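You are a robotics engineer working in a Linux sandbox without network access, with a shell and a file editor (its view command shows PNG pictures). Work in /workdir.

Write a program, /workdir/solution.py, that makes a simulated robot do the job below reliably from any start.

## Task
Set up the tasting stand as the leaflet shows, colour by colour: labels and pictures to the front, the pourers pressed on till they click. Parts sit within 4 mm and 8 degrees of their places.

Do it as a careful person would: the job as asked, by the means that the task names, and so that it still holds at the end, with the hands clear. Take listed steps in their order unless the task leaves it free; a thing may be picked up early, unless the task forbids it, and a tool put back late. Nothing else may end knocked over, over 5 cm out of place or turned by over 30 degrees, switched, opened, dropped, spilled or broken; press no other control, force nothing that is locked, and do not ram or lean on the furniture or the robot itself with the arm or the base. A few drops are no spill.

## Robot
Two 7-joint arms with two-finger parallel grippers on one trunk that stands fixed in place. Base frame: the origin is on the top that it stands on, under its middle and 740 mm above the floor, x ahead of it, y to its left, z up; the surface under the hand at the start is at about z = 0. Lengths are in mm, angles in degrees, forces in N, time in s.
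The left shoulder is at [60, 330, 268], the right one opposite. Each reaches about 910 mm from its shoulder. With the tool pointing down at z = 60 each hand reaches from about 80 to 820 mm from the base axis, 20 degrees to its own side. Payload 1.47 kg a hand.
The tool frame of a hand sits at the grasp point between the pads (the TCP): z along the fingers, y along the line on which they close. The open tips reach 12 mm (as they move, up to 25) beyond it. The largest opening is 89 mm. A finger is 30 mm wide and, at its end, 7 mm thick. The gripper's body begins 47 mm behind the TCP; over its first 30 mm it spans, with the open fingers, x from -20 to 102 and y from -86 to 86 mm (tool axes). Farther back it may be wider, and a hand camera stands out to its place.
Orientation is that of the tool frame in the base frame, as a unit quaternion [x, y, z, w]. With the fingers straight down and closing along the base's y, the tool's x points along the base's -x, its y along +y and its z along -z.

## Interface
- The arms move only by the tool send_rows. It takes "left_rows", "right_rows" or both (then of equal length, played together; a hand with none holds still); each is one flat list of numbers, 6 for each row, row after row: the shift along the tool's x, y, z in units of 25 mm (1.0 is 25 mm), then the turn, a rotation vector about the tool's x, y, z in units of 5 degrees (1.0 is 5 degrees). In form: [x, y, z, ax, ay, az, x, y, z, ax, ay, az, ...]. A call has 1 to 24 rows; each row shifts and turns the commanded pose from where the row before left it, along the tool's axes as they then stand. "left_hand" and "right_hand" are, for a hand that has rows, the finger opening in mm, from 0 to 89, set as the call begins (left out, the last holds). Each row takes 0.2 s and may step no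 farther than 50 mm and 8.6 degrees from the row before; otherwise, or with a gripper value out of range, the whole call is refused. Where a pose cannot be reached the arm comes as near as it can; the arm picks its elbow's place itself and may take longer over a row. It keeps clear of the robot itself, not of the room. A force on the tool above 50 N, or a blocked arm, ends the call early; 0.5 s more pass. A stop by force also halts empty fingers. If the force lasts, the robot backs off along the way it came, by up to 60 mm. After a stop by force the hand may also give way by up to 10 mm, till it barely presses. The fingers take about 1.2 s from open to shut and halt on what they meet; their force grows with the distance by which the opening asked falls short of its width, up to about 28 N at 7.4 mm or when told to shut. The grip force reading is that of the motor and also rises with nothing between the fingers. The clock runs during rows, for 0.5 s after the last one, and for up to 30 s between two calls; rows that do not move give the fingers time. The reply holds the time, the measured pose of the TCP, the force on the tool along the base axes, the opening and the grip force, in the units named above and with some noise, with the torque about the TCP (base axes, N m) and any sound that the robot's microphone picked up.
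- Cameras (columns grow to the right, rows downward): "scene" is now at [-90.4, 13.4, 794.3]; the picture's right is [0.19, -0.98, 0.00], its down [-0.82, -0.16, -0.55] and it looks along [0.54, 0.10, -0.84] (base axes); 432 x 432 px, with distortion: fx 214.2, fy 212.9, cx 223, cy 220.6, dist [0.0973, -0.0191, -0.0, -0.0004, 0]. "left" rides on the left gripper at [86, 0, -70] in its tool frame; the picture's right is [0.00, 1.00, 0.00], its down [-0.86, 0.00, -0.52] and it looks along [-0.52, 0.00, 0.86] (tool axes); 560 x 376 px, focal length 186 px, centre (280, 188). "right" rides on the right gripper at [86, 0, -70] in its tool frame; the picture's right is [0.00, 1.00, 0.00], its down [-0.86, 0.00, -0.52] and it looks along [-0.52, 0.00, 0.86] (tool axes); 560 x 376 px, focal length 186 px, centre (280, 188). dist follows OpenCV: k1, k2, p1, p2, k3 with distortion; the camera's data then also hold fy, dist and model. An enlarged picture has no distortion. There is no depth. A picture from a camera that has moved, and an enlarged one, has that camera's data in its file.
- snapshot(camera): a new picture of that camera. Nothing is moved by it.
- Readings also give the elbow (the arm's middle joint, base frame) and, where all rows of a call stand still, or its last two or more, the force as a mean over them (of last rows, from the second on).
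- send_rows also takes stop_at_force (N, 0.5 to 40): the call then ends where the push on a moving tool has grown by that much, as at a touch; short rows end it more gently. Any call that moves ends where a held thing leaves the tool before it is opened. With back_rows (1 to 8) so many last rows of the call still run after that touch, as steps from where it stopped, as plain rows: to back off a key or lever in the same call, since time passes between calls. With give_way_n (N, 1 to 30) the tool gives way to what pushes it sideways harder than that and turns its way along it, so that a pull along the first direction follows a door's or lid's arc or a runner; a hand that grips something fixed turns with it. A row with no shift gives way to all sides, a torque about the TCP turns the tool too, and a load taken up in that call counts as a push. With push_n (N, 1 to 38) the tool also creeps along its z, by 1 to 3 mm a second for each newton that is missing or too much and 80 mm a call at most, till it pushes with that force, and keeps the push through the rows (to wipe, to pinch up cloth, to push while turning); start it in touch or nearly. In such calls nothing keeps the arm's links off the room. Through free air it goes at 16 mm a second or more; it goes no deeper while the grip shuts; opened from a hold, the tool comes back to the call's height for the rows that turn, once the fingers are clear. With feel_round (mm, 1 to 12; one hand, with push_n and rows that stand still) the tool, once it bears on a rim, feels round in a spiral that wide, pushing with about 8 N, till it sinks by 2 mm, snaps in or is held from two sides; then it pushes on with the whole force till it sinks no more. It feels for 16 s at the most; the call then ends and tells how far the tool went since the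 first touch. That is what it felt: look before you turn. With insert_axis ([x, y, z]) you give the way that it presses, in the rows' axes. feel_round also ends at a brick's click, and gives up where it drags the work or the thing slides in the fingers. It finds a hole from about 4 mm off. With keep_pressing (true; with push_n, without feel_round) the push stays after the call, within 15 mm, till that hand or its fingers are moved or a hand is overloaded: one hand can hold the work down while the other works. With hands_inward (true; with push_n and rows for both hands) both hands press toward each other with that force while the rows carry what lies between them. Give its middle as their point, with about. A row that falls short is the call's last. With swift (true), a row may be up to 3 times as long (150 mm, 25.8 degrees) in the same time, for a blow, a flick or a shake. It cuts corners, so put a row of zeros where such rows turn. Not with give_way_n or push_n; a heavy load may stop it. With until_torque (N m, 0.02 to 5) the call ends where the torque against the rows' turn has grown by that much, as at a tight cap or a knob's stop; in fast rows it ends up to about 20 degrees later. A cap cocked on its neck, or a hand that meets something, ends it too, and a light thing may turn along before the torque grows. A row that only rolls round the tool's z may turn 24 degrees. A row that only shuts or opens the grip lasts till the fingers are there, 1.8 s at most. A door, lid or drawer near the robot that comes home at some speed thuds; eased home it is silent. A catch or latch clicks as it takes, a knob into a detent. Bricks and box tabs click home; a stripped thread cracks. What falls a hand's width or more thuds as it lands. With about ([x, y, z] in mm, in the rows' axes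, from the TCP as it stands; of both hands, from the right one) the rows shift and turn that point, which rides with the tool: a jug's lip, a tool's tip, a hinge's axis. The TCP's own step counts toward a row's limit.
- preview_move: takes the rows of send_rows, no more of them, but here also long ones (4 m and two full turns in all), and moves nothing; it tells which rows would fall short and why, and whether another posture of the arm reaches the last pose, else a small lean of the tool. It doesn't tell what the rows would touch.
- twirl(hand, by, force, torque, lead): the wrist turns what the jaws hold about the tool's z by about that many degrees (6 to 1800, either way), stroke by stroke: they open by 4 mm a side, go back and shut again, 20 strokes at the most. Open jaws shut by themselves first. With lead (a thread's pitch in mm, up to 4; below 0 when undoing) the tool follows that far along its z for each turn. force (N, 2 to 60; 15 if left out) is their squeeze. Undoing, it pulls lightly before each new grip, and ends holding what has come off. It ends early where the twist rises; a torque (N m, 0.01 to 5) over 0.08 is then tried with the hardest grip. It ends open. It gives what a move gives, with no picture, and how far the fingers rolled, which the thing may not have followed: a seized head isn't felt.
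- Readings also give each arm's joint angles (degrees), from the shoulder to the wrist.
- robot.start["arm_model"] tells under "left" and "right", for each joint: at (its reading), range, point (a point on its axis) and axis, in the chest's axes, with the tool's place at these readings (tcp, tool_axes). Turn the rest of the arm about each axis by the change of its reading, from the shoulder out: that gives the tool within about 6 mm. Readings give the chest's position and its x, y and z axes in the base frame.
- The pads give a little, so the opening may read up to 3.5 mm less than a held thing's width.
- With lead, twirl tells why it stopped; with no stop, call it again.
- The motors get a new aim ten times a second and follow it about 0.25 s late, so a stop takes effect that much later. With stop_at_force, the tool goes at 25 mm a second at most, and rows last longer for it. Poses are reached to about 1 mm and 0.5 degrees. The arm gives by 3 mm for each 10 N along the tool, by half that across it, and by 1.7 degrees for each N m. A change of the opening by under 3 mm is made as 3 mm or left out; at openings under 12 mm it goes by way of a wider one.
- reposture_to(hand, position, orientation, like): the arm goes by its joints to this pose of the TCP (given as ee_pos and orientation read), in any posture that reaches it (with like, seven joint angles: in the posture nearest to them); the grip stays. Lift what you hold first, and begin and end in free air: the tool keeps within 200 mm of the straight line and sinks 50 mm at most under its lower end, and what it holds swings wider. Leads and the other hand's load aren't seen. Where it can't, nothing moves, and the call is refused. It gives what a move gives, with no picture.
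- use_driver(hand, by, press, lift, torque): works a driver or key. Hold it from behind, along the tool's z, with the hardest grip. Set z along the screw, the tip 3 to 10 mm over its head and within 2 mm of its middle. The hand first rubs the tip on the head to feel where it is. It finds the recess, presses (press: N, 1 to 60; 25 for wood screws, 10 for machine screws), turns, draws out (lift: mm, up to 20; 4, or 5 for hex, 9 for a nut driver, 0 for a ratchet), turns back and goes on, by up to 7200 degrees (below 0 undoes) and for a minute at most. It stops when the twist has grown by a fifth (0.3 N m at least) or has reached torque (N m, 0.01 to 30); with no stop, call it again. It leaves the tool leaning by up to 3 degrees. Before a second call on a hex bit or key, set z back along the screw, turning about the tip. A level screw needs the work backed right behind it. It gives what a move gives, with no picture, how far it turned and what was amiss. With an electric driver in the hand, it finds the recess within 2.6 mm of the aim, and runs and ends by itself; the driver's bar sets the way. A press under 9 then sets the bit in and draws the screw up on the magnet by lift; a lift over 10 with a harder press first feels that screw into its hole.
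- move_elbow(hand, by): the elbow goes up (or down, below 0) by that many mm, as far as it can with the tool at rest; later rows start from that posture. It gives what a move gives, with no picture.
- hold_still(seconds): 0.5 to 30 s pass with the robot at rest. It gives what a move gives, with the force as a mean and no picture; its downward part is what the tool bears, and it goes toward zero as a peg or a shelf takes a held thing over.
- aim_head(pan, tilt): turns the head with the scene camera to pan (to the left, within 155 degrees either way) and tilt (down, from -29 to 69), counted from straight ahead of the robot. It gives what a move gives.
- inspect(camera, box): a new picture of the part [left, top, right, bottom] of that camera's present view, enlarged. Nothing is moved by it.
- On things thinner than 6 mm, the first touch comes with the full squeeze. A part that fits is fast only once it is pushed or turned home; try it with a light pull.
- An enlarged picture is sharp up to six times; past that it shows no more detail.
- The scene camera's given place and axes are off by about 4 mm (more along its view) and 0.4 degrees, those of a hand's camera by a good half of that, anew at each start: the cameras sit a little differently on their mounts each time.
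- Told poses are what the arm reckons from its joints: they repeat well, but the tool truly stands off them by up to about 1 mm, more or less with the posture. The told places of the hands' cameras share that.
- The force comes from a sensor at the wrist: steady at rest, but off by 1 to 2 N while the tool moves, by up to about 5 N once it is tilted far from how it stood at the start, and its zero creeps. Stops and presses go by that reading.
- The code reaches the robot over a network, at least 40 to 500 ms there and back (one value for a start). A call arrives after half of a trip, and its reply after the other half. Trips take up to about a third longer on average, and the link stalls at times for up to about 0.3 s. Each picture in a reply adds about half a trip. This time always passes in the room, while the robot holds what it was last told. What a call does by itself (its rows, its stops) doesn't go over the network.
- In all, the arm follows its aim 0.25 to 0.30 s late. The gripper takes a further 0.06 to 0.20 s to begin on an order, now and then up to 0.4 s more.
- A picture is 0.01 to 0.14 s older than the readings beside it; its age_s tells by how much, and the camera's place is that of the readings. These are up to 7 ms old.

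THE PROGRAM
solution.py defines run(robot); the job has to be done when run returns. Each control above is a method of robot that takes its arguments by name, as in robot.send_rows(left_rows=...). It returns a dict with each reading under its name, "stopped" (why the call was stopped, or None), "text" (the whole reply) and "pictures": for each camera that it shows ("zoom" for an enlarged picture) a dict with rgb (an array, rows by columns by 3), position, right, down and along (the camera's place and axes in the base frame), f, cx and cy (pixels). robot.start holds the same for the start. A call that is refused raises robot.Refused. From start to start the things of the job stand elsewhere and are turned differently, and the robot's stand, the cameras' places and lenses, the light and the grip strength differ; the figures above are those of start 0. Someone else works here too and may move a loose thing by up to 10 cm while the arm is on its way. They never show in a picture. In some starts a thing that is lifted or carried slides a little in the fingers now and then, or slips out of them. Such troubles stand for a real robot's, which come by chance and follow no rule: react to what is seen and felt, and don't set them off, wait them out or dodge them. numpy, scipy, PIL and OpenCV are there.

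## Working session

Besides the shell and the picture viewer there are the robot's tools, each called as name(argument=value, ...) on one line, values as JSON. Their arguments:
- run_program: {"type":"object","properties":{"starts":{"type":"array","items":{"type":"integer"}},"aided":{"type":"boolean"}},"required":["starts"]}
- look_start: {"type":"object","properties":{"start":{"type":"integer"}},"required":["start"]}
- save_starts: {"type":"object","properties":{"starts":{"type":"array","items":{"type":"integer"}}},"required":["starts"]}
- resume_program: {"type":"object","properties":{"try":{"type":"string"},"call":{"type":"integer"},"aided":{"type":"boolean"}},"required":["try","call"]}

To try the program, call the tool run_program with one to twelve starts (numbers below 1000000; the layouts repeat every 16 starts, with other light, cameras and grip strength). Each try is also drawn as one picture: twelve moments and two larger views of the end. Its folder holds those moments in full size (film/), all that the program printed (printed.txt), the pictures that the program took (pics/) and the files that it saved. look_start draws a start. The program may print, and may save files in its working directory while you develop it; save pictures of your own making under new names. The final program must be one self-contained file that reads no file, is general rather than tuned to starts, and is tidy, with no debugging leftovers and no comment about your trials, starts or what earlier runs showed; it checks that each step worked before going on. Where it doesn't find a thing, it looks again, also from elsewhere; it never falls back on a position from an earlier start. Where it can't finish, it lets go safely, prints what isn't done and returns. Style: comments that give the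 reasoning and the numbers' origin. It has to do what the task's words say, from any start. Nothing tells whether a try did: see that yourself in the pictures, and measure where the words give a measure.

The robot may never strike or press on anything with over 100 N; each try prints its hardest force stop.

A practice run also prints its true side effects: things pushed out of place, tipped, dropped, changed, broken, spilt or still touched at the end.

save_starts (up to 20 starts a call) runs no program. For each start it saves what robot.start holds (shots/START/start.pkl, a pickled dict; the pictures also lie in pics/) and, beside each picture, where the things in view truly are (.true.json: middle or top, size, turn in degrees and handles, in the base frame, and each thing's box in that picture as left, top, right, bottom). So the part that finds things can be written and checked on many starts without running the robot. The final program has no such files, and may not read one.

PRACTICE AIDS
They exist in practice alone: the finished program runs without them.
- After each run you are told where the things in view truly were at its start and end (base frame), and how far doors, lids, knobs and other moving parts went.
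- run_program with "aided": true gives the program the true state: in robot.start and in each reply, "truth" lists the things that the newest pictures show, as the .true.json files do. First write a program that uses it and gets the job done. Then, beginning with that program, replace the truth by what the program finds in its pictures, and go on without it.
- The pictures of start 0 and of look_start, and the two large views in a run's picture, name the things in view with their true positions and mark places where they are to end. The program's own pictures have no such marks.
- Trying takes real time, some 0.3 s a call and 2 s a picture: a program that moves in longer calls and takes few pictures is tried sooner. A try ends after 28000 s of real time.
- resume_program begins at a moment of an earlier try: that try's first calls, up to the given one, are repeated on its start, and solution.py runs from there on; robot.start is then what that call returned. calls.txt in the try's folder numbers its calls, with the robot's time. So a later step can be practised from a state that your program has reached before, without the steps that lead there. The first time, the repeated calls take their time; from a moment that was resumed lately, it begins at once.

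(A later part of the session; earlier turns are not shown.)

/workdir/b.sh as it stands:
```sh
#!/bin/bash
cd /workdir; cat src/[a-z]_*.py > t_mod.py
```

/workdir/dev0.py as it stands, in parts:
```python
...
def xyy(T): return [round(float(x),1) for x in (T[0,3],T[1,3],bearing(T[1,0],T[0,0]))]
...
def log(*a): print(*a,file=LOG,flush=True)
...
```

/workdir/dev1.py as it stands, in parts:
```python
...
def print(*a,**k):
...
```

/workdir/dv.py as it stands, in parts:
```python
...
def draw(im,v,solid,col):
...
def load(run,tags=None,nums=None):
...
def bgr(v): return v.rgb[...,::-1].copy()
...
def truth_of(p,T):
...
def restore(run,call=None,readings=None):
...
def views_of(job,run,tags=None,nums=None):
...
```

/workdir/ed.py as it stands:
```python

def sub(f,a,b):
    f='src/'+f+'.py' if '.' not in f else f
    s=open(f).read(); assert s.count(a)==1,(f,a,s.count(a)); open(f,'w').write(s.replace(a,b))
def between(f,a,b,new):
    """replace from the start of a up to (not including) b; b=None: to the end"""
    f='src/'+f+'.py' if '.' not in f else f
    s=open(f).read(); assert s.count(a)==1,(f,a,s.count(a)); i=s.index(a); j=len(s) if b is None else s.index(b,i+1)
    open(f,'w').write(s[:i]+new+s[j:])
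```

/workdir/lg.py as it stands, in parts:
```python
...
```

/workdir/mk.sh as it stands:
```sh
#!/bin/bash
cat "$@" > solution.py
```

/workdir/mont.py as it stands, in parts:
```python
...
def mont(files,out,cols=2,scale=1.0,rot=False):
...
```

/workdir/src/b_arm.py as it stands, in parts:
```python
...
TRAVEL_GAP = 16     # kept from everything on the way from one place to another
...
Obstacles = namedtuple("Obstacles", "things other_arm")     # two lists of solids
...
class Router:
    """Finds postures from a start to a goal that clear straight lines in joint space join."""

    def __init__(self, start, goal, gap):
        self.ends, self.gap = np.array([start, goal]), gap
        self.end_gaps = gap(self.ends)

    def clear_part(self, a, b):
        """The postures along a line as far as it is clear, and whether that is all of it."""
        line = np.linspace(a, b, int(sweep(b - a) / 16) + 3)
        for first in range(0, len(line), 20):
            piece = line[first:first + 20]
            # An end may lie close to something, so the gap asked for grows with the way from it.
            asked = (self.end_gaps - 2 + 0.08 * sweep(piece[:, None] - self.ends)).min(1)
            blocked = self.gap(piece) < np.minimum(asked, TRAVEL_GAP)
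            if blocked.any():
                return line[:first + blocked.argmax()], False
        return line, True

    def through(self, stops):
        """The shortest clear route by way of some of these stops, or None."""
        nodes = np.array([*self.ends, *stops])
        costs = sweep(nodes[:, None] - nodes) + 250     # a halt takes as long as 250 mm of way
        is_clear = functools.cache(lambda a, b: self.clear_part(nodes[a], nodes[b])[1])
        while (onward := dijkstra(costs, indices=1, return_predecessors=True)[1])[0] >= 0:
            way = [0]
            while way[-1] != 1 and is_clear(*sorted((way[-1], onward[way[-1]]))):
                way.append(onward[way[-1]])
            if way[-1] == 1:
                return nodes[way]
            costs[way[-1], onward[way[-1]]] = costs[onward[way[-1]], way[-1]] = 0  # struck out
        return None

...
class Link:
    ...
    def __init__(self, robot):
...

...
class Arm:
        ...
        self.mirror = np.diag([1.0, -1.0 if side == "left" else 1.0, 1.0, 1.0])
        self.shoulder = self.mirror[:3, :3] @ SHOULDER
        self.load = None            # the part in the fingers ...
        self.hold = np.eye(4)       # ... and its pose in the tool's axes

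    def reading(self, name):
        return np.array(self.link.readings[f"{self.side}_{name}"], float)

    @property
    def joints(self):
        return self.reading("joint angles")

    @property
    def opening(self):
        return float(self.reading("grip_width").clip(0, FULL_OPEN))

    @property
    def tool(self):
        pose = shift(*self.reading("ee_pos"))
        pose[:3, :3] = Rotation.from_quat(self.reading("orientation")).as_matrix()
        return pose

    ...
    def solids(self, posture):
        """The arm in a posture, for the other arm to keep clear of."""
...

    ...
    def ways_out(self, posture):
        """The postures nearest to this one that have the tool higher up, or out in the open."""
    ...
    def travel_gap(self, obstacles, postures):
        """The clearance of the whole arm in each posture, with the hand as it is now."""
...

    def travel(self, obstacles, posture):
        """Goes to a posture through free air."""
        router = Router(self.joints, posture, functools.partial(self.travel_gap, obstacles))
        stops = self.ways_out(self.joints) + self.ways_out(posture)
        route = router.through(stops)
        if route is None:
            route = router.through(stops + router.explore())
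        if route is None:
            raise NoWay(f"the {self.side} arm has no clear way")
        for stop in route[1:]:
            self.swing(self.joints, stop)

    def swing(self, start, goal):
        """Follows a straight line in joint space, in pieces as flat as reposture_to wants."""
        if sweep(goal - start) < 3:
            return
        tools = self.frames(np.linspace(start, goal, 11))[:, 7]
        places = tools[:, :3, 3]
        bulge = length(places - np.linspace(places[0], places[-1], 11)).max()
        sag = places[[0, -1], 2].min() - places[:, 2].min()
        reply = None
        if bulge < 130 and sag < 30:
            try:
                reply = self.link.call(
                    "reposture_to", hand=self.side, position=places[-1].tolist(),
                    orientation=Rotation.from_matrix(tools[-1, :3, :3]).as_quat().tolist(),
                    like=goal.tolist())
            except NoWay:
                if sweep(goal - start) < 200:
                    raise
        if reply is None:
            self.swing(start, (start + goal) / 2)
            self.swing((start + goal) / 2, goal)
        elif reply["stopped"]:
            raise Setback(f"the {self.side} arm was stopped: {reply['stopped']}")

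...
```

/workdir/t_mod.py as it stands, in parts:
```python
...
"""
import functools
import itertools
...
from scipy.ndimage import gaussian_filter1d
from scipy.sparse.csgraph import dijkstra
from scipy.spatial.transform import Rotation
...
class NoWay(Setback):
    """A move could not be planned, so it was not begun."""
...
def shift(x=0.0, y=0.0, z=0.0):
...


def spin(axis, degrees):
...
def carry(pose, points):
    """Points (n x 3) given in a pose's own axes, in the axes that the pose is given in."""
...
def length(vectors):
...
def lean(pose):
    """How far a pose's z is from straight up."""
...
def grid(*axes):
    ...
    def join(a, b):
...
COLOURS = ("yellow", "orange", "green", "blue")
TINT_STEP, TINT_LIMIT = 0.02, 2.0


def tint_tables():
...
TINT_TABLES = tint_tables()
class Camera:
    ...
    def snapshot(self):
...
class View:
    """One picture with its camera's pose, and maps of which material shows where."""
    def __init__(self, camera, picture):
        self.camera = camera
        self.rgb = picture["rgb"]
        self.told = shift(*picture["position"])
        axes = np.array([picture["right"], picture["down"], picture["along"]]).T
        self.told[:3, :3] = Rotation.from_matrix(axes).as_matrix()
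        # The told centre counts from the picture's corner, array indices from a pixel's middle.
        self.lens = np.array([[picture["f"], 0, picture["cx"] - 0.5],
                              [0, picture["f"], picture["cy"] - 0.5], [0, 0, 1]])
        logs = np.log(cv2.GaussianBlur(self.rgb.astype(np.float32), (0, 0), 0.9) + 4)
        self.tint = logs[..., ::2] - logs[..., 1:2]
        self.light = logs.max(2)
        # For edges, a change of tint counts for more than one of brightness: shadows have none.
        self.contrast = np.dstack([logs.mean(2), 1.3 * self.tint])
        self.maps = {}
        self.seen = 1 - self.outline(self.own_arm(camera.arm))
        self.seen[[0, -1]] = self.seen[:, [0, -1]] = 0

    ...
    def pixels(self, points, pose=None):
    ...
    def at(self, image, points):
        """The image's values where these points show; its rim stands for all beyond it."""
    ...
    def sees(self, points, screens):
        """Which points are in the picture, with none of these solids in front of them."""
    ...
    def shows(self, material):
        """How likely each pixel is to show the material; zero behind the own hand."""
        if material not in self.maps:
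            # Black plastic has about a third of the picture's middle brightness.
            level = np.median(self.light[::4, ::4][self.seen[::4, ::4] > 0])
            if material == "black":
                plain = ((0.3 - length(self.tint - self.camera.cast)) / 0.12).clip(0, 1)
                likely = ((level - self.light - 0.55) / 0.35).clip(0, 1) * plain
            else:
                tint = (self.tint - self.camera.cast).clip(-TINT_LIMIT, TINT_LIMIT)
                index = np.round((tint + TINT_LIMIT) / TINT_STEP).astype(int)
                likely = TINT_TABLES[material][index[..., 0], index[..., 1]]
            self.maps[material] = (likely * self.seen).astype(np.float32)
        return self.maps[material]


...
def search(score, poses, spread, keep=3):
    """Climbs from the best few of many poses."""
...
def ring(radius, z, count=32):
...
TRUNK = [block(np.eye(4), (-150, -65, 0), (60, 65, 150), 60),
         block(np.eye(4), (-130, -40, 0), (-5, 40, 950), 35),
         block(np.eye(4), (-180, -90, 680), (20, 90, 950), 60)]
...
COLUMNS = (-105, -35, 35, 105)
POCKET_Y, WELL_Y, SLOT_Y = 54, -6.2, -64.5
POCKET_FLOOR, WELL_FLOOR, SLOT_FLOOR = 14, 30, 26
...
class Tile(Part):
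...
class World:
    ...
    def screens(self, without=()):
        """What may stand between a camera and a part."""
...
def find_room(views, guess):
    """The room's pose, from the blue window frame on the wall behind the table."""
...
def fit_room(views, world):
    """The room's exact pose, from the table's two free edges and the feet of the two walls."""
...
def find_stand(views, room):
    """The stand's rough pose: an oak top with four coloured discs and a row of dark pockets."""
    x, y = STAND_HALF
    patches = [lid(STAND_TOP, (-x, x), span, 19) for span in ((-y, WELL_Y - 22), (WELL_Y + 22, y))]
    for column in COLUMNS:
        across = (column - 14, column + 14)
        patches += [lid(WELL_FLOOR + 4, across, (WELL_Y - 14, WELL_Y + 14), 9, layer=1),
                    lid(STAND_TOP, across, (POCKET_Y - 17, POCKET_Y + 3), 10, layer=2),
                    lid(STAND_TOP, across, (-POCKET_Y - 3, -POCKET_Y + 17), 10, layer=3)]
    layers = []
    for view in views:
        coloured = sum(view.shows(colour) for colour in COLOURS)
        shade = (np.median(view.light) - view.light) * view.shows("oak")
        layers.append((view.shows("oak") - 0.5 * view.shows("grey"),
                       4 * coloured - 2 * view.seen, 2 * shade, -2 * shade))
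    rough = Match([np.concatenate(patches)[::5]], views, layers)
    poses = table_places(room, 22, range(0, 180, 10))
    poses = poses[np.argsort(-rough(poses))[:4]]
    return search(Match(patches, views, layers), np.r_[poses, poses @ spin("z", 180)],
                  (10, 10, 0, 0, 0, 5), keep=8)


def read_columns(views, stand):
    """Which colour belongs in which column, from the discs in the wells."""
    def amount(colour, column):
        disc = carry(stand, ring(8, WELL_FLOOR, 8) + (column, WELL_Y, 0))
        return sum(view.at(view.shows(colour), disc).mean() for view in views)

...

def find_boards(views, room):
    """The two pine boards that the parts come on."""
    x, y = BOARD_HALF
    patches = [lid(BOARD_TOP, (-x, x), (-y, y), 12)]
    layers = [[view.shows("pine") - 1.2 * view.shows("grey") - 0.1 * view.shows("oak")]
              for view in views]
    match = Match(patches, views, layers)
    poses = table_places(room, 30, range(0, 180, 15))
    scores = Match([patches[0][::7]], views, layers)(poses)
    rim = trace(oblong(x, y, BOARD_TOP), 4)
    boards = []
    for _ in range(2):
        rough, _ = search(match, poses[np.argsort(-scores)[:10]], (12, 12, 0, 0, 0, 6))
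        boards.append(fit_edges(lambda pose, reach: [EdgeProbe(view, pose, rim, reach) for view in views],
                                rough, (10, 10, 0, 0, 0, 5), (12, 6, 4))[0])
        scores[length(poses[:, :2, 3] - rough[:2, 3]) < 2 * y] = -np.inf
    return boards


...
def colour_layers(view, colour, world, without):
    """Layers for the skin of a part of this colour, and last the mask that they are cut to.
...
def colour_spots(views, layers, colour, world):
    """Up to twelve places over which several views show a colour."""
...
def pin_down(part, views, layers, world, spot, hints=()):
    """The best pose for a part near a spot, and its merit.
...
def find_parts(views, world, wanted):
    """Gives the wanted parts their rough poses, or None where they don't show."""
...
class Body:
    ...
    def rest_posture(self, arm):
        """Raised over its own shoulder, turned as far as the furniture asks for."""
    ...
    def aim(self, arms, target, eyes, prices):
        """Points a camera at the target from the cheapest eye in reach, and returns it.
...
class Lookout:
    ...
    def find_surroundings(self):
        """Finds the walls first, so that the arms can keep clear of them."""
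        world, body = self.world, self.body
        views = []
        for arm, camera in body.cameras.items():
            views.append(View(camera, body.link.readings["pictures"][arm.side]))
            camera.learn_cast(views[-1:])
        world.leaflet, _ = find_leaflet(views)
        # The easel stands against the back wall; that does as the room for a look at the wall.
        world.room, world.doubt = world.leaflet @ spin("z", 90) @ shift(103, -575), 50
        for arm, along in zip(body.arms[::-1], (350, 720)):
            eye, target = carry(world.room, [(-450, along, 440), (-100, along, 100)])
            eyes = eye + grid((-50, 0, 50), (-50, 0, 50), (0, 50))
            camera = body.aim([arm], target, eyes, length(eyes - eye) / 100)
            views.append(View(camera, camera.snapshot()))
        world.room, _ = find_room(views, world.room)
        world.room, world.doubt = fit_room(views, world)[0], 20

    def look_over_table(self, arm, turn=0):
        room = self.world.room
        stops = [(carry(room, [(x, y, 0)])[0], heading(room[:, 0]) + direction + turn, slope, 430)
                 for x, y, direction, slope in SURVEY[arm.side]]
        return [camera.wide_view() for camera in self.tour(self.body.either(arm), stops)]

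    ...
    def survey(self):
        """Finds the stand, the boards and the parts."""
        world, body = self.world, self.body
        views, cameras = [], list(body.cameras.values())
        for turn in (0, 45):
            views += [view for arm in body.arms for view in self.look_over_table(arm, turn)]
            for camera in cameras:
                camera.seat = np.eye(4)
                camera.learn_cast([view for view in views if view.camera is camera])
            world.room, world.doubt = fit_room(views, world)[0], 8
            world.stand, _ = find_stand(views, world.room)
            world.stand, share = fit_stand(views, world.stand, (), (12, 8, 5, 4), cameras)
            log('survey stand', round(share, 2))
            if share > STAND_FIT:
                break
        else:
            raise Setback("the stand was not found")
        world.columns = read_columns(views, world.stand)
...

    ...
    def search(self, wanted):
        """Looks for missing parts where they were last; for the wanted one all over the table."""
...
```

```bash
cd /workdir && cat > t.py <<'E'
from dv import *
import resource
def mem(t): print(t,resource.getrusage(resource.RUSAGE_SELF).ru_maxrss//1024,'MB',round(time.process_time()))
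mem('import'); job=restore('021_start12'); V=views_of(job,'021_start12',['look_over_table'],range(5,14)); w=job.world; mem('views')
fit_room(V,w); find_stand(V,w.room); mem('stand'); read_columns(V,w.stand); find_boards(V,w.room); mem('boards'); find_parts(V,w,w.parts); mem('parts'); print([round(float(p.debug[0]),2) for p in w.parts])
E
export OMP_NUM_THREADS=1; python t.py; cat > /tmp/e.py <<'E'
import sys; sys.path.insert(0,'/workdir')
from ed import *
sub('c_view','''        self.tint = logs[..., ::2] - logs[..., 1:2]
''','')
sub('c_view','''1.3 * self.tint])
        self.maps = {}
''','''TINT_WEIGHT * (logs[..., ::2] - logs[..., 1:2])])
        self.maps = {}      # only the one last asked for is kept: they take much memory
''')
sub('c_view','''TINT_STEP, TINT_LIMIT = 0.02, 2.0
''','''TINT_STEP, TINT_LIMIT = 0.02, 2.0
TINT_WEIGHT = 1.3   # at an edge, tint counts for more than brightness: shadows don't change it
''')
sub('c_view','''        # For edges, a change of tint counts for more than one of brightness: shadows have none.
''','')
sub('c_view','''    @property
    def eye(self):''','''    @property
    def tint(self):
        return self.contrast[..., 1:] / TINT_WEIGHT

    @property
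    def eye(self):''')
sub('c_view','self.maps[material] = (likely * self.seen).astype(np.float32)','self.maps = {material: (likely * self.seen).astype(np.float32)}')
between('c_view','            # Black plastic has','            self.maps = {material','''            tint = (self.tint - self.camera.cast.astype(np.float32)).clip(-TINT_LIMIT, TINT_LIMIT)
            if material == "black":     # it has about a third of the picture's middle brightness
                level = np.median(self.light[::4, ::4][self.seen[::4, ::4] > 0])
                plain = ((0.3 - length(tint)) / 0.12).clip(0, 1)
                likely = ((level - self.light - 0.55) / 0.35).clip(0, 1) * plain
            else:
                index = np.round((tint + TINT_LIMIT) / TINT_STEP).astype(np.int16)
                likely = TINT_TABLES[material][index[..., 0], index[..., 1]]
''')
sub('e_find','''        layers.append((view.shows("oak") - 0.5 * view.shows("grey"),
                       4 * coloured - 2 * view.seen, 2 * shade, -2 * shade))''','''        layers.append(np.array([view.shows("oak") - 0.5 * view.shows("grey"),
                                4 * coloured - 2 * view.seen, 2 * shade, -2 * shade]))''')
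between('h_look','        for arm, along in zip(body.arms[::-1]','    def look_over_table','''        for arm, along in zip(body.arms[::-1], (350, 720)):
            eye, target = carry(world.room, [(-450, along, 440), (-100, along, 100)])
            eyes = eye + grid((-50, 0, 50), (-150, -50, 0, 50, 150), (0, 50, 120))
            body.working = arm      # so that the other stays put while the walls are in doubt
            with contextlib.suppress(NoWay):
                camera = body.aim([arm], target, eyes, length(eyes - eye) / 100)
                views.append(View(camera, camera.snapshot()))
                world.room, _ = find_room(views, world.room)
                world.room, world.doubt = fit_room(views, world)[0], 20
        body.working = None

''')
sub('a_base','import functools','import contextlib\nimport functools')
sub('b_arm','''    def __init__(self, start, goal, gap):
        self.ends, self.gap = np.array([start, goal]), gap
''','''    def __init__(self, start, goal, gap, least_gap):
        self.ends, self.gap, self.least_gap = np.array([start, goal]), gap, least_gap
''')
sub('b_arm','np.minimum(asked, TRAVEL_GAP)','np.minimum(asked, self.least_gap)')
between('b_arm','        router = Router(self.joints','    def swing(','''        gap = functools.partial(self.travel_gap, obstacles)
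        stops = self.ways_out(self.joints) + self.ways_out(posture)
        for least_gap, explore in ((TRAVEL_GAP, False), (TRAVEL_GAP, True), (TRAVEL_GAP / 2, True)):
            router = Router(self.joints, posture, gap, least_gap)
            if route := router.through(stops + router.explore() if explore else stops):
                for stop in route:
                    self.swing(self.joints, stop)
                return
        raise NoWay(f"the {self.side} arm has no clear way")

''')
sub('b_arm','return nodes[way]','return list(nodes[way[1:]])')
E
python /tmp/e.py; ./b.sh; python t.py; cat > t.py <<'E'
from dv import *
np.set_printoptions(suppress=True,precision=0,linewidth=200)
for run,ref in (('021_start2','sim2'),('021_start4',0),('021_start7',0),('021_start12',0),('016_start8',0)):
    V=load(run,['find_surr'])[:3]; job=restore(ref or run); w=job.world; true=w.room
    w.room,_=find_room(V,w.leaflet@spin('z',90)@shift(103,-575)); w.room=fit_room(V,w)[0]
    P=[(0,0,0),(-275,1160,0)]; print(run,carry(w.room,P)-carry(true,P)); w.room=true
    for w.doubt in (20,8): q=job.body.rest_posture(job.left); print('   ',q,job.left.travel_gap(Obstacles(w.solids(),TRUNK),[q]))
E
python t.py | tr -d '\n'
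```

```text
import 227 MB 1
views 370 MB 1
stand 938 MB 3
boards 938 MB 3
parts 938 MB 71
[0.75, 0.68, 0.78, 0.79, 0.71, 0.71, 0.69, 0.69, 0.69, 0.85, 0.85, 0.75, 0.7, 0.7, 0.44, 0.76]
import 227 MB 1
views 299 MB 1
stand 460 MB 3
boards 460 MB 15
parts 520 MB 86
[0.75, 0.68, 0.78, 0.79, 0.71, 0.71, 0.69, 0.69, 0.69, 0.85, 0.85, 0.75, 0.7, 0.7, 0.44, 0.76]
021_start2 [[ 0.  5.  0.] [-2.  3. -0.]]    [ 50.   8.   0.  42.   0.  65. -18.] [41.]    [ 50.   8.   0.  42.   0.  65. -18.] [57.]021_start4 [[-6. -2. -0.] [-3. -1. -0.]]    [-10.  -8.   0.  42.   0.  65.  -2.] [124.]    [-10.  -8.   0.  42.   0.  65.  -2.] [137.]021_start7 [[-18. -24.   0.] [ 38.  -5.  -0.]]    [-10.  -8.   0.  42.   0.  65.  79.] [101.]    [-10.  -8.   0.  42.   0.  65.  79.] [113.]021_start12 [[-20. -16.   0.] [ 22.  -9.  -0.]]    [-10.  -8.   0.  42.   0.  65.  -3.] [160.]    [-10.  -8.   0.  42.   0.  65.  -3.] [171.]016_start8 [[-18. -28.  -0.] [ 72.  10.   0.]]    [-10.  -8.   0.  42.   0.  65.  -3.] [141.]    [-10.  -8.   0.  42.   0.  65.  -3.] [153.]
```

```bash
cd /workdir && cat > /tmp/e.py <<'E'
import sys; sys.path.insert(0,'/workdir')
from ed import *
between('h_look','        for arm, along in zip(body.arms[::-1]','    def look_over_table','''        for arms, along in ((body.arms[::-1], 350), (body.arms, 720)):
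            eye, target = carry(world.room, [(-450, along, 440), (-100, along, 100)])
            eyes = eye + grid((-50, 0, 50), (-120, -50, 0, 50, 120), (0, 50, 120))
            for arm in arms:
                body.working = arm      # so that the other stays put while the walls are in doubt
                with contextlib.suppress(NoWay):
                    camera = body.aim([arm], target, eyes, length(eyes - eye) / 60)
                    views.append(View(camera, camera.snapshot()))
                    break
        body.working = None
        world.room, _ = find_room(views, world.room)
        world.room, world.doubt = fit_room(views, world)[0], 20
        log('room', xyy(world.room), 'guess', xyy(world.leaflet @ spin("z", 90) @ shift(103, -575)))

''')
sub('h_look',"log('survey stand', round(share, 2))","log('survey stand', round(share, 2), 'room', xyy(world.room))")
between('e_find','    def amount(colour, column):','def find_boards','''    discs = carry(stand, ring(8, WELL_FLOOR, 8) + grid(COLUMNS, [WELL_Y], [0])[:, None])
    amounts = [sum(view.at(view.shows(colour), discs).mean(1) for view in views)
               for colour in COLOURS]
    _, numbers = linear_sum_assignment(amounts, maximize=True)
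    return {colour: COLUMNS[number] for colour, number in zip(COLOURS, numbers)}


''')
sub('a_base','from scipy.sparse','from scipy.optimize import linear_sum_assignment\nfrom scipy.sparse')
E
python /tmp/e.py; ./b.sh;  ./mk.sh t_mod.py dev0.py dev1.py; cat > ov.py <<'E'
# overview of what was unusual in runs
import sys,re,numpy as np
for run in sys.argv[1:]:
    L=open(f'runs/{run}/log.txt').read().split('\n'); print('##',run); cur=''; st={}
    def show(l):
        global cur
        if cur: print(cur); cur=''
        print('   ',re.sub(r' +',' ',re.sub(r'np\.float\d+\(([-\d.e]+)\)',lambda m:'%.2f'%float(m.group(1)),l)).replace(', ',',')[:170])
    for l in L:
        w=l.split()
        if not w: continue
        if l.startswith('==='): cur=l[12:]
        elif w[0] in('PRINT','REFUSED','room','survey','found') or 'no clear way' in l or (w[0]=='unseen' and len(w)>1): show(l)
        elif w[0]=='felt': show('felt')
        elif w[0]=='plan' and float(w[3])>5: show(l)
        elif w[0]=='gone':
            for m in re.findall(r'\(([\d.]+), ',l)[:1]:
                if float(m)<0.17: show(l)
        elif w[0] in('hover','stand','neck','placed'): st.setdefault(w[0],[]).append(float(w[1]))
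        elif w[0] in('study','inspect'): st.setdefault(w[0],[]).append(float(w[3]))
        elif w[0]=='header': st.setdefault('header',[]).append(round(float(w[1]),3))
        elif w[0]=='short': st.setdefault('-short',[]).append(-float(w[1]))
        elif w[0] in('studied','held') and len(w)>1:
            e=np.abs(np.array(re.search(r'\[(.*)\]',l)[1].split(),float)).max()
            if e>2: show(l)
        elif re.match(r'\d+ \d+\.\d ',l):
            F=np.linalg.norm(eval(re.search(r'F (\[.*?\])',l)[1])); st.setdefault('-F',[]).append(-round(F))
            if 'stopped' in l and 'as much as was asked' not in l: show(l[:10]+l[l.index('stopped'):])
    print('  min:',*['%s %s'%(k,' '.join(map(str,sorted(v)[:2]))) for k,v in st.items()])
E
python ov.py 021_start4 021_start7 021_start12
```

```text
## 021_start4
    survey stand 0.8
    found [0.69,0.67,0.76,0.8,0.8,0.79,0.78,0.76,0.65,0.67,0.86,0.91,0.71,0.51,0.49,0.75]
orange bottle call 101 view 27 cpu 158
    felt
green bottle call 147 view 40 cpu 163
    161 269.3 stopped in row 5 (left hand): the held thing left the tool; the commanded pose is now the measured one
    PRINT the green bottle has slipped out of the fingers
    gone [(0.0,'green tile'),(0.86,'orange cup'),(1.0,'blue bottle')] 5
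    PRINT the green tile has been moved
blue bottle call 200 view 50 cpu 170
     studied err [ 0. 0.2 -2.1] tilt 89/90 yaw 64/1
blue bottle call 222 view 55 cpu 174
    gone [(0.0,'blue bottle'),(0.57,'green tile'),(0.83,'black pourer')] 6
    PRINT the blue bottle has been moved
blue bottle call 258 view 65 cpu 178
    PRINT the blue bottle is not where it was
    gone [(0.08,'orange cup'),(0.22,'orange bottle'),(0.4,'yellow bottle')] 12
black pourer call 353 view 89 cpu 191
    375 639.3 stopped in row 2 (right hand): it sank and bears again,or is held from two sides; the commanded pose is now the measured one
    felt
black pourer call 391 view 98 cpu 194
    414 699.0 stopped in row 2 (right hand): it sank and bears again,or is held from two sides; the commanded pose is now the measured one
    felt
black pourer call 428 view 107 cpu 197
    felt
black pourer call 462 view 116 cpu 203
     plan right cost 6.7 w 28 open 46 tilt 45 tcp [-16. 0. 15.] goal [431. 58. 126.] lean 0
green cup call 562 view 142 cpu 226
     plan left cost 5.8 w 39 open 57 tilt 120 tcp [-13. 0. 20.] goal [475. 480. 18.] lean 85
green cup call 582 view 147 cpu 231
     plan left cost 5.5 w 39 open 57 tilt 45 tcp [-11. 0. 45.] goal [352. 10. 30.] lean 0
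    REFUSED reposture_to was refused: it found no way there; nothing moved left [ -2. 23. 63. 103. -6. 110. -87.]
blue tile call 705 view 184 cpu 243
    PRINT The tasting stand is set up.
  min: -F -23 -23 study 0.17 0.48 hover 0.56 0.58 stand 0.75 0.78 -short -19.9 -11.8 placed 0.62 0.63 inspect 0.58 0.59 neck 0.62 0.63 header 0.053 0.085
## 021_start7
    survey stand 0.74
    found [0.71,0.51,0.72,0.71,0.73,0.71,0.7,0.69,0.67,0.67,0.76,0.9,0.68,0.7,0.5,0.75]
orange bottle call 166 view 46 cpu 136
    REFUSED reposture_to was refused: it found no way there; nothing moved left [-43. 2. 15. 167. 3. -34. -1.]
black pourer call 216 view 60 cpu 143
    238 494.0 stopped in row 2 (left hand): it sank and bears again,or is held from two sides; the commanded pose is now the measured one
    felt
black pourer call 285 view 77 cpu 153
    felt
orange cup call 390 view 104 cpu 180
    PRINT the orange cup has been moved
    gone [(0.16,'orange tile'),(0.82,'blue bottle'),(0.88,'black pourer')] 9
blue cup call 445 view 118 cpu 198
     plan left cost 6.5 w 39 open 57 tilt 30 tcp [-12. -3. 51.] goal [350. 101. 30.] lean 0
orange cup call 471 view 125 cpu 199
     plan left cost 5.2 w 39 open 57 tilt 45 tcp [ 6. 3. 45.] goal [210. 90. 30.] lean 0
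    REFUSED reposture_to was refused: it found no way there; nothing moved left [ 85. -10. -89. 130. -21. 97. -15.]
    REFUSED reposture_to was refused: it found no way there; nothing moved left [ 136. 22. -105. 105. -17. 105. 118.]
    REFUSED reposture_to was refused: it found no way there; nothing moved left [111. 6. -97. 118. -19. 101. 52.]
    REFUSED reposture_to was refused: it found no way there; nothing moved left [111. 6. -97. 118. -19. 101. 52.]
    REFUSED reposture_to was refused: it found no way there; nothing moved left [ 33. -44. -71. 155. -24. 93. -147.]
    PRINT reposture_to was refused: it found no way there; nothing moved
orange cup call 496 view 130 cpu 209
     plan left cost 5.3 w 39 open 57 tilt 16 tcp [ 4. 7. 45.] goal [210. 90. 30.] lean 0
    REFUSED reposture_to was refused: it found no way there; nothing moved left [ 56. -41. -32. 158. 62. -4. -72.]
blue tile call 596 view 162 cpu 225
    PRINT The tasting stand is set up.
  min: -F -28 -28 study 0.47 0.53 hover 0.12 0.51 stand 0.7 0.72 -short -12.0 -10.8 placed 0.58 0.63 inspect 0.54 0.56 neck 0.51 0.57 header 0.054 0.085
## 021_start12
    survey stand 0.76
    found [0.73,0.67,0.78,0.79,0.72,0.71,0.7,0.69,0.69,0.85,0.85,0.74,0.69,0.69,0.46,0.76]
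green bottle call 84 view 20 cpu 145
     plan right cost 5.5 w 36 open 54 tilt 60 tcp [-25. 0. 26.] goal [472. 343. 9.] lean 0
green tile call 108 view 25 cpu 149
    PRINT the green tile is not where it was
blue bottle call 221 view 56 cpu 163
    REFUSED reposture_to was refused: it found no way there; nothing moved left [ -4. 10. -10. 155. 21. -30. -5.]
black pourer call 391 view 95 cpu 176
    416 781.8 stopped in row 4 (left hand): the held thing left the tool; the commanded pose is now the measured one
black pourer call 416 view 97 cpu 178
    439 826.8 stopped in row 2 (left hand): it sank and bears again,or is held from two sides; the commanded pose is now the measured one
    felt
orange cup call 505 view 122 cpu 187
     plan right cost 5.1 w 39 open 57 tilt 60 tcp [-16. 4. 42.] goal [306. 107. 30.] lean 0
    REFUSED reposture_to was refused: it found no way there; nothing moved right [ 56. 6. -15. 116. -89. -32. -76.]
    REFUSED reposture_to was refused: it found no way there; nothing moved right [ 56. 6. -15. 116. -89. -32. -76.]
    REFUSED reposture_to was refused: it found no way there; nothing moved right [ 33. -1. 9. 133. -62. -60. -23.]
    REFUSED reposture_to was refused: it found no way there; nothing moved right [ 33. -1. 9. 133. -62. -60. -23.]
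green cup call 544 view 129 cpu 190
     plan left cost 5.3 w 39 open 57 tilt 60 tcp [-16. 4. 42.] goal [328. 41. 30.] lean 0
green tile call 641 view 160 cpu 196
    PRINT The tasting stand is set up.
  min: -F -29 -29 study 0.0 0.46 hover 0.55 0.6 -short -12.9 -2.1 stand 0.75 0.76 placed 0.57 0.6 inspect 0.54 0.56 neck 0.6 0.63 header 0.056 0.084
```

```bash
cd /workdir && F='grep -v ^view\|^gone\|^stock\|^.off\|.rp.'; S='s/ \[[-0-9,]*\] {/ {/'; python lg.py 021_start4 "green bottle call 147" | $F | sed "$S" | cut -c1-130 | head -14; python lg.py 021_start4 "blue bottle call (222|258)" | $F | sed "$S" | cut -c1-130 | grep -v "hand': 89"; python lg.py 021_start12 "pourer call 391" | $F | sed "$S" | cut -c1-130 | tail -9; cat > t.py <<'E'
from dv import *
import sys
np.set_printoptions(suppress=True,precision=0,linewidth=200)
for run in sys.argv[1:]:
    job=restore(run); T=pickle.load(open(f'runs/{run}/views/019.pkl','rb'))['truth']
    for p in job.world.parts:
        if p.pose is None: print(run,p,'missing'); continue
        t=truth_of(p,T)
        if t and length(p.middle-t['centre'])>3: print(run,p,p.middle,lean(p.pose).round(),t['centre'],t['tilt'],np.round(p.debug,2).tolist())
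E
cp t.py fe.py; python fe.py 021_start4 021_start7 021_start12
```

```text
=== advance green bottle call 147 view 40 cpu 163
study green bottle 0.57 (0.57,0.53)
prints [0.058 0.005 nan 0.003]
 studied err [-0.1 -0.4 -0.7] tilt 0/0 yaw 31/31
 plan left cost 1.1 w 36 open 54 tilt 0 tcp [-2. 0 86.] goal [363. 70. 14.] lean 0
154 257.2 sr left [507.5,493.4,191.8] F [-0.9,-0.4,0.5] w 53.6 0.1 {'left_hand': 54.0} 
hover 0.61 [-0.3 0.3 0.1 0 0 -0.8]
158 262.0 sr left [504.3,493.7,156.5] F [-0.6,-0.2,0.2] w 53.6 0.0 {} 
159 265.9 sr left [505.1,494.0,85.1] F [-0.7,0.0,0.3] w 53.6 0.1 {'stop_at_force': 8} 
160 267.8 sr left [505.2,494.0,85.4] F [-0.5,-0.3,0.6] w 36.1 25.2 {'left_hand': 27.0} 
161 269.3 sr left [505.4,493.9,136.7] F [-0.3,-0.2,0.6] w 26.2 0.2 {} stopped in row 5 (left hand): the held thing left the tool
BACK OUT
162 271.6 sr left [504.8,493.4,186.8] F [-0.6,-0.5,0.3] w 26.2 0.1 {} 
PRINT the green bottle has slipped out of the fingers
=== advance blue bottle call 222 view 55 cpu 174
study blue bottle 0.66 (0.66,0.73)
prints [0.003 nan 0.067 0.008]
 studied err [ 0.4 0.6 -0.6] tilt 90/90 yaw 30/-105
 plan right cost 3.9 w 36 open 54 tilt 45 tcp [-15. 0 52.] goal [ 567. -255. 0.] lean 0
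230 380.8 sr right [573.6,-250.6,148.1] F [-1.0,0.9,0.4] w 54.0 0.1 {'right_hand': 54.0} 
BACK OUT
233 385.4 sr right [553.1,-249.6,138.2] F [2.1,0.3,-1.1] w 54.0 0.1 {} 
PRINT the blue bottle has been moved
=== advance blue bottle call 258 view 65 cpu 178
study blue bottle 0.17 (0.17,0.21)
PRINT the blue bottle is not where it was
409 772.6 sr left [340.9,192.6,173.8] F [0.4,1.1,21.4] w 17.2 1.4 {} 
410 774.5 sr left [340.9,192.1,173.9] F [-0.5,0.9,24.8] w 16.8 3.9 {} 
411 775.7 sr left [340.5,192.4,173.9] F [0.8,0.6,26.2] w 16.8 4.2 {} 
412 776.9 sr left [341.1,192.3,173.8] F [-0.7,-0.3,28.2] w 16.8 5.0 {} 
413 778.0 sr left [340.8,193.1,173.6] F [0.2,-0.4,29.4] w 16.8 4.2 {} 
414 779.1 sr left [340.4,193.0,172.6] F [1.4,-0.8,29.2] w 16.8 4.5 {} 
 >> heard: snap Fz 29.2
415 780.3 sr left [337.7,193.5,173.2] F [2.5,-1.2,15.7] w 16.8 4.5 {} 
416 781.8 sr left [336.3,194.8,207.7] F [0.0,0.2,0.8] w 15.2 0.1 {} stopped in row 4 (left hand): the held thing left the tool
021_start4 black pourer [ 441. -183.   19.] 106.0 [436.0, -181.0, 23.0] 90 [0.76, 0.76, 0.71]
021_start4 green tile [473. 186.   9.] 86.0 [246.0, -186.0, 30.0] 0 [0.49, 0.49, 0.86]
021_start7 orange bottle [502. 469.  15.] 90.0 [527.0, 468.0, 18.0] 90 [0.51, 0.51, 0.26]
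021_start12 green bottle [401. 208.  20.] 88.0 [403.0, 206.0, 18.0] 90 [0.78, 0.78, 0.89]
021_start12 black pourer [ 353. -258.   37.] 0.0 [423.0, -264.0, 36.0] 0 [0.71, 0.71, 0.54]
021_start12 green tile [393. 199.  35.] 89.0 [222.0, -156.0, 30.0] 0 [0.46, 0.46, 0.69]
```

```bash
cd /workdir && F='grep -v ^view\|^gone\|^stock\|^.off\|.rp.'; S='s/ \[[-0-9,]*\] {/ {/'; grep "===" runs/021_start12/log.txt | grep pourer | head -3; python lg.py 021_start12 "pourer call 3[0-8]" | $F | sed "$S" | cut -c1-90 | tail -25 | awk 'NR%2==0'; cat > t.py <<'E'
from dv import *
np.set_printoptions(suppress=True,precision=0,linewidth=200)
ims=[]
for run,true in (('021_start4',(246,-186,30)),('021_start12',(222,-156,30))):
    job=restore(run); w=job.world; V=views_of(job,run,['look_over_table'],range(5,14)); miss=[p for p in w.parts if p.colour in('green','blue','black')]
    for p in miss: p.pose=None
    layers={v:colour_layers(v,'green',w,miss) for v in V}
    for spot in colour_spots(V,layers.values(),'green',w):
        if length(spot-true)>60: print(spot); continue
        near=[v for v in V if v.sees(spot[None]+(0,0,20),w.screens())[0]]; near=sorted(near,key=lambda v:length(v.eye-spot))[:4]
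        o=Tile('green'); o.pose,m=pin_down(o,near,[layers[v] for v in near],w,spot); print(spot,o.middle,lean(o.pose),round(m,2),o.debug,len(near))
        for v in near:
            im=bgr(v); u=v.pixels(np.array([true]))[0].astype(int); im0=im.copy(); draw(im,v,o.solids()[0],(255,0,255)); im=cv2.addWeighted(im,.5,im0,.5,0); ims.append(cv2.resize(cv2.getRectSubPix(im,(90,90),(float(u[0]),float(u[1]))),None,fx=3,fy=3))
mont(ims,'v/a.png',4,1)
E
OMP_NUM_THREADS=1 python t.py
```

```text
=== advance black pourer call 273 view 71 cpu 167
=== advance black pourer call 312 view 79 cpu 170
=== advance black pourer call 351 view 87 cpu 173
 held err [ 0.6 0.5 -1.7] tilt 1/0 yaw -26/-111
372 717.5 sr left [340.1,192.6,157.0] F [0.3,0.4,1.1] w 28.0 27.6 {'stop_at_force': 4} sto
373 718.6 sr left [339.2,192.1,157.0] F [0.8,0.9,2.9] w 28.0 27.8 {} 
375 720.8 sr left [340.9,192.3,156.7] F [-0.5,1.0,8.4] w 28.0 27.3 {} 
377 723.0 sr left [340.7,192.7,156.6] F [0.1,0.1,11.3] w 28.0 27.6 {} 
379 725.3 sr left [340.4,192.4,156.4] F [0.6,1.4,14.9] w 28.0 26.8 {} 
381 727.5 sr left [340.7,192.4,156.3] F [-0.8,1.3,20.5] w 28.0 27.7 {} 
383 729.9 sr left [340.5,192.0,156.1] F [-0.1,0.8,23.6] w 28.0 27.6 {} 
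385 732.1 sr left [340.7,192.6,153.7] F [-0.1,-0.7,23.6] w 27.6 27.8 {} 
387 734.3 sr left [339.6,192.6,150.2] F [1.5,-0.5,21.9] w 27.2 27.6 {} 
389 737.5 sr left [337.8,193.1,151.1] F [0.2,0.1,0.3] w 37.2 0.1 {'left_hand': 37.0} 
placed 0.77 [ 0.1 0.6 0.1 0 0 -0.1]
[446. 219.   0.]
[170. 342.   0.]
[451. 180.   0.]
[432. 258.   0.]
[ 246. -197.    9.] [ 246. -185.   30.] 0.0 0.48 (np.float64(0.4840204957442871), np.float64(0.4457093816684253)) 4
[490. 193.   0.]
[404. 229.   0.]
[409. 190.   0.]
[474. 247.   0.]
[427. 297.   9.]
[375. 266.   0.]
[480. 151.   0.]
[403. 255.   0.]
[408. 191.   0.]
[387. 504.   0.]
[397. 543.   0.]
[362. 232.   0.]
[ 220. -155.    9.] [ 222. -157.   30.] 0.0 0.44 (np.float64(0.44039788937664925), np.float64(0.3882180191092404)) 4
[361. 216.  38.]
[434. 230.   0.]
[383. 160.  38.]
[421. 310.   9.]
[363. 272.   0.]
[328. 170.  38.]
```

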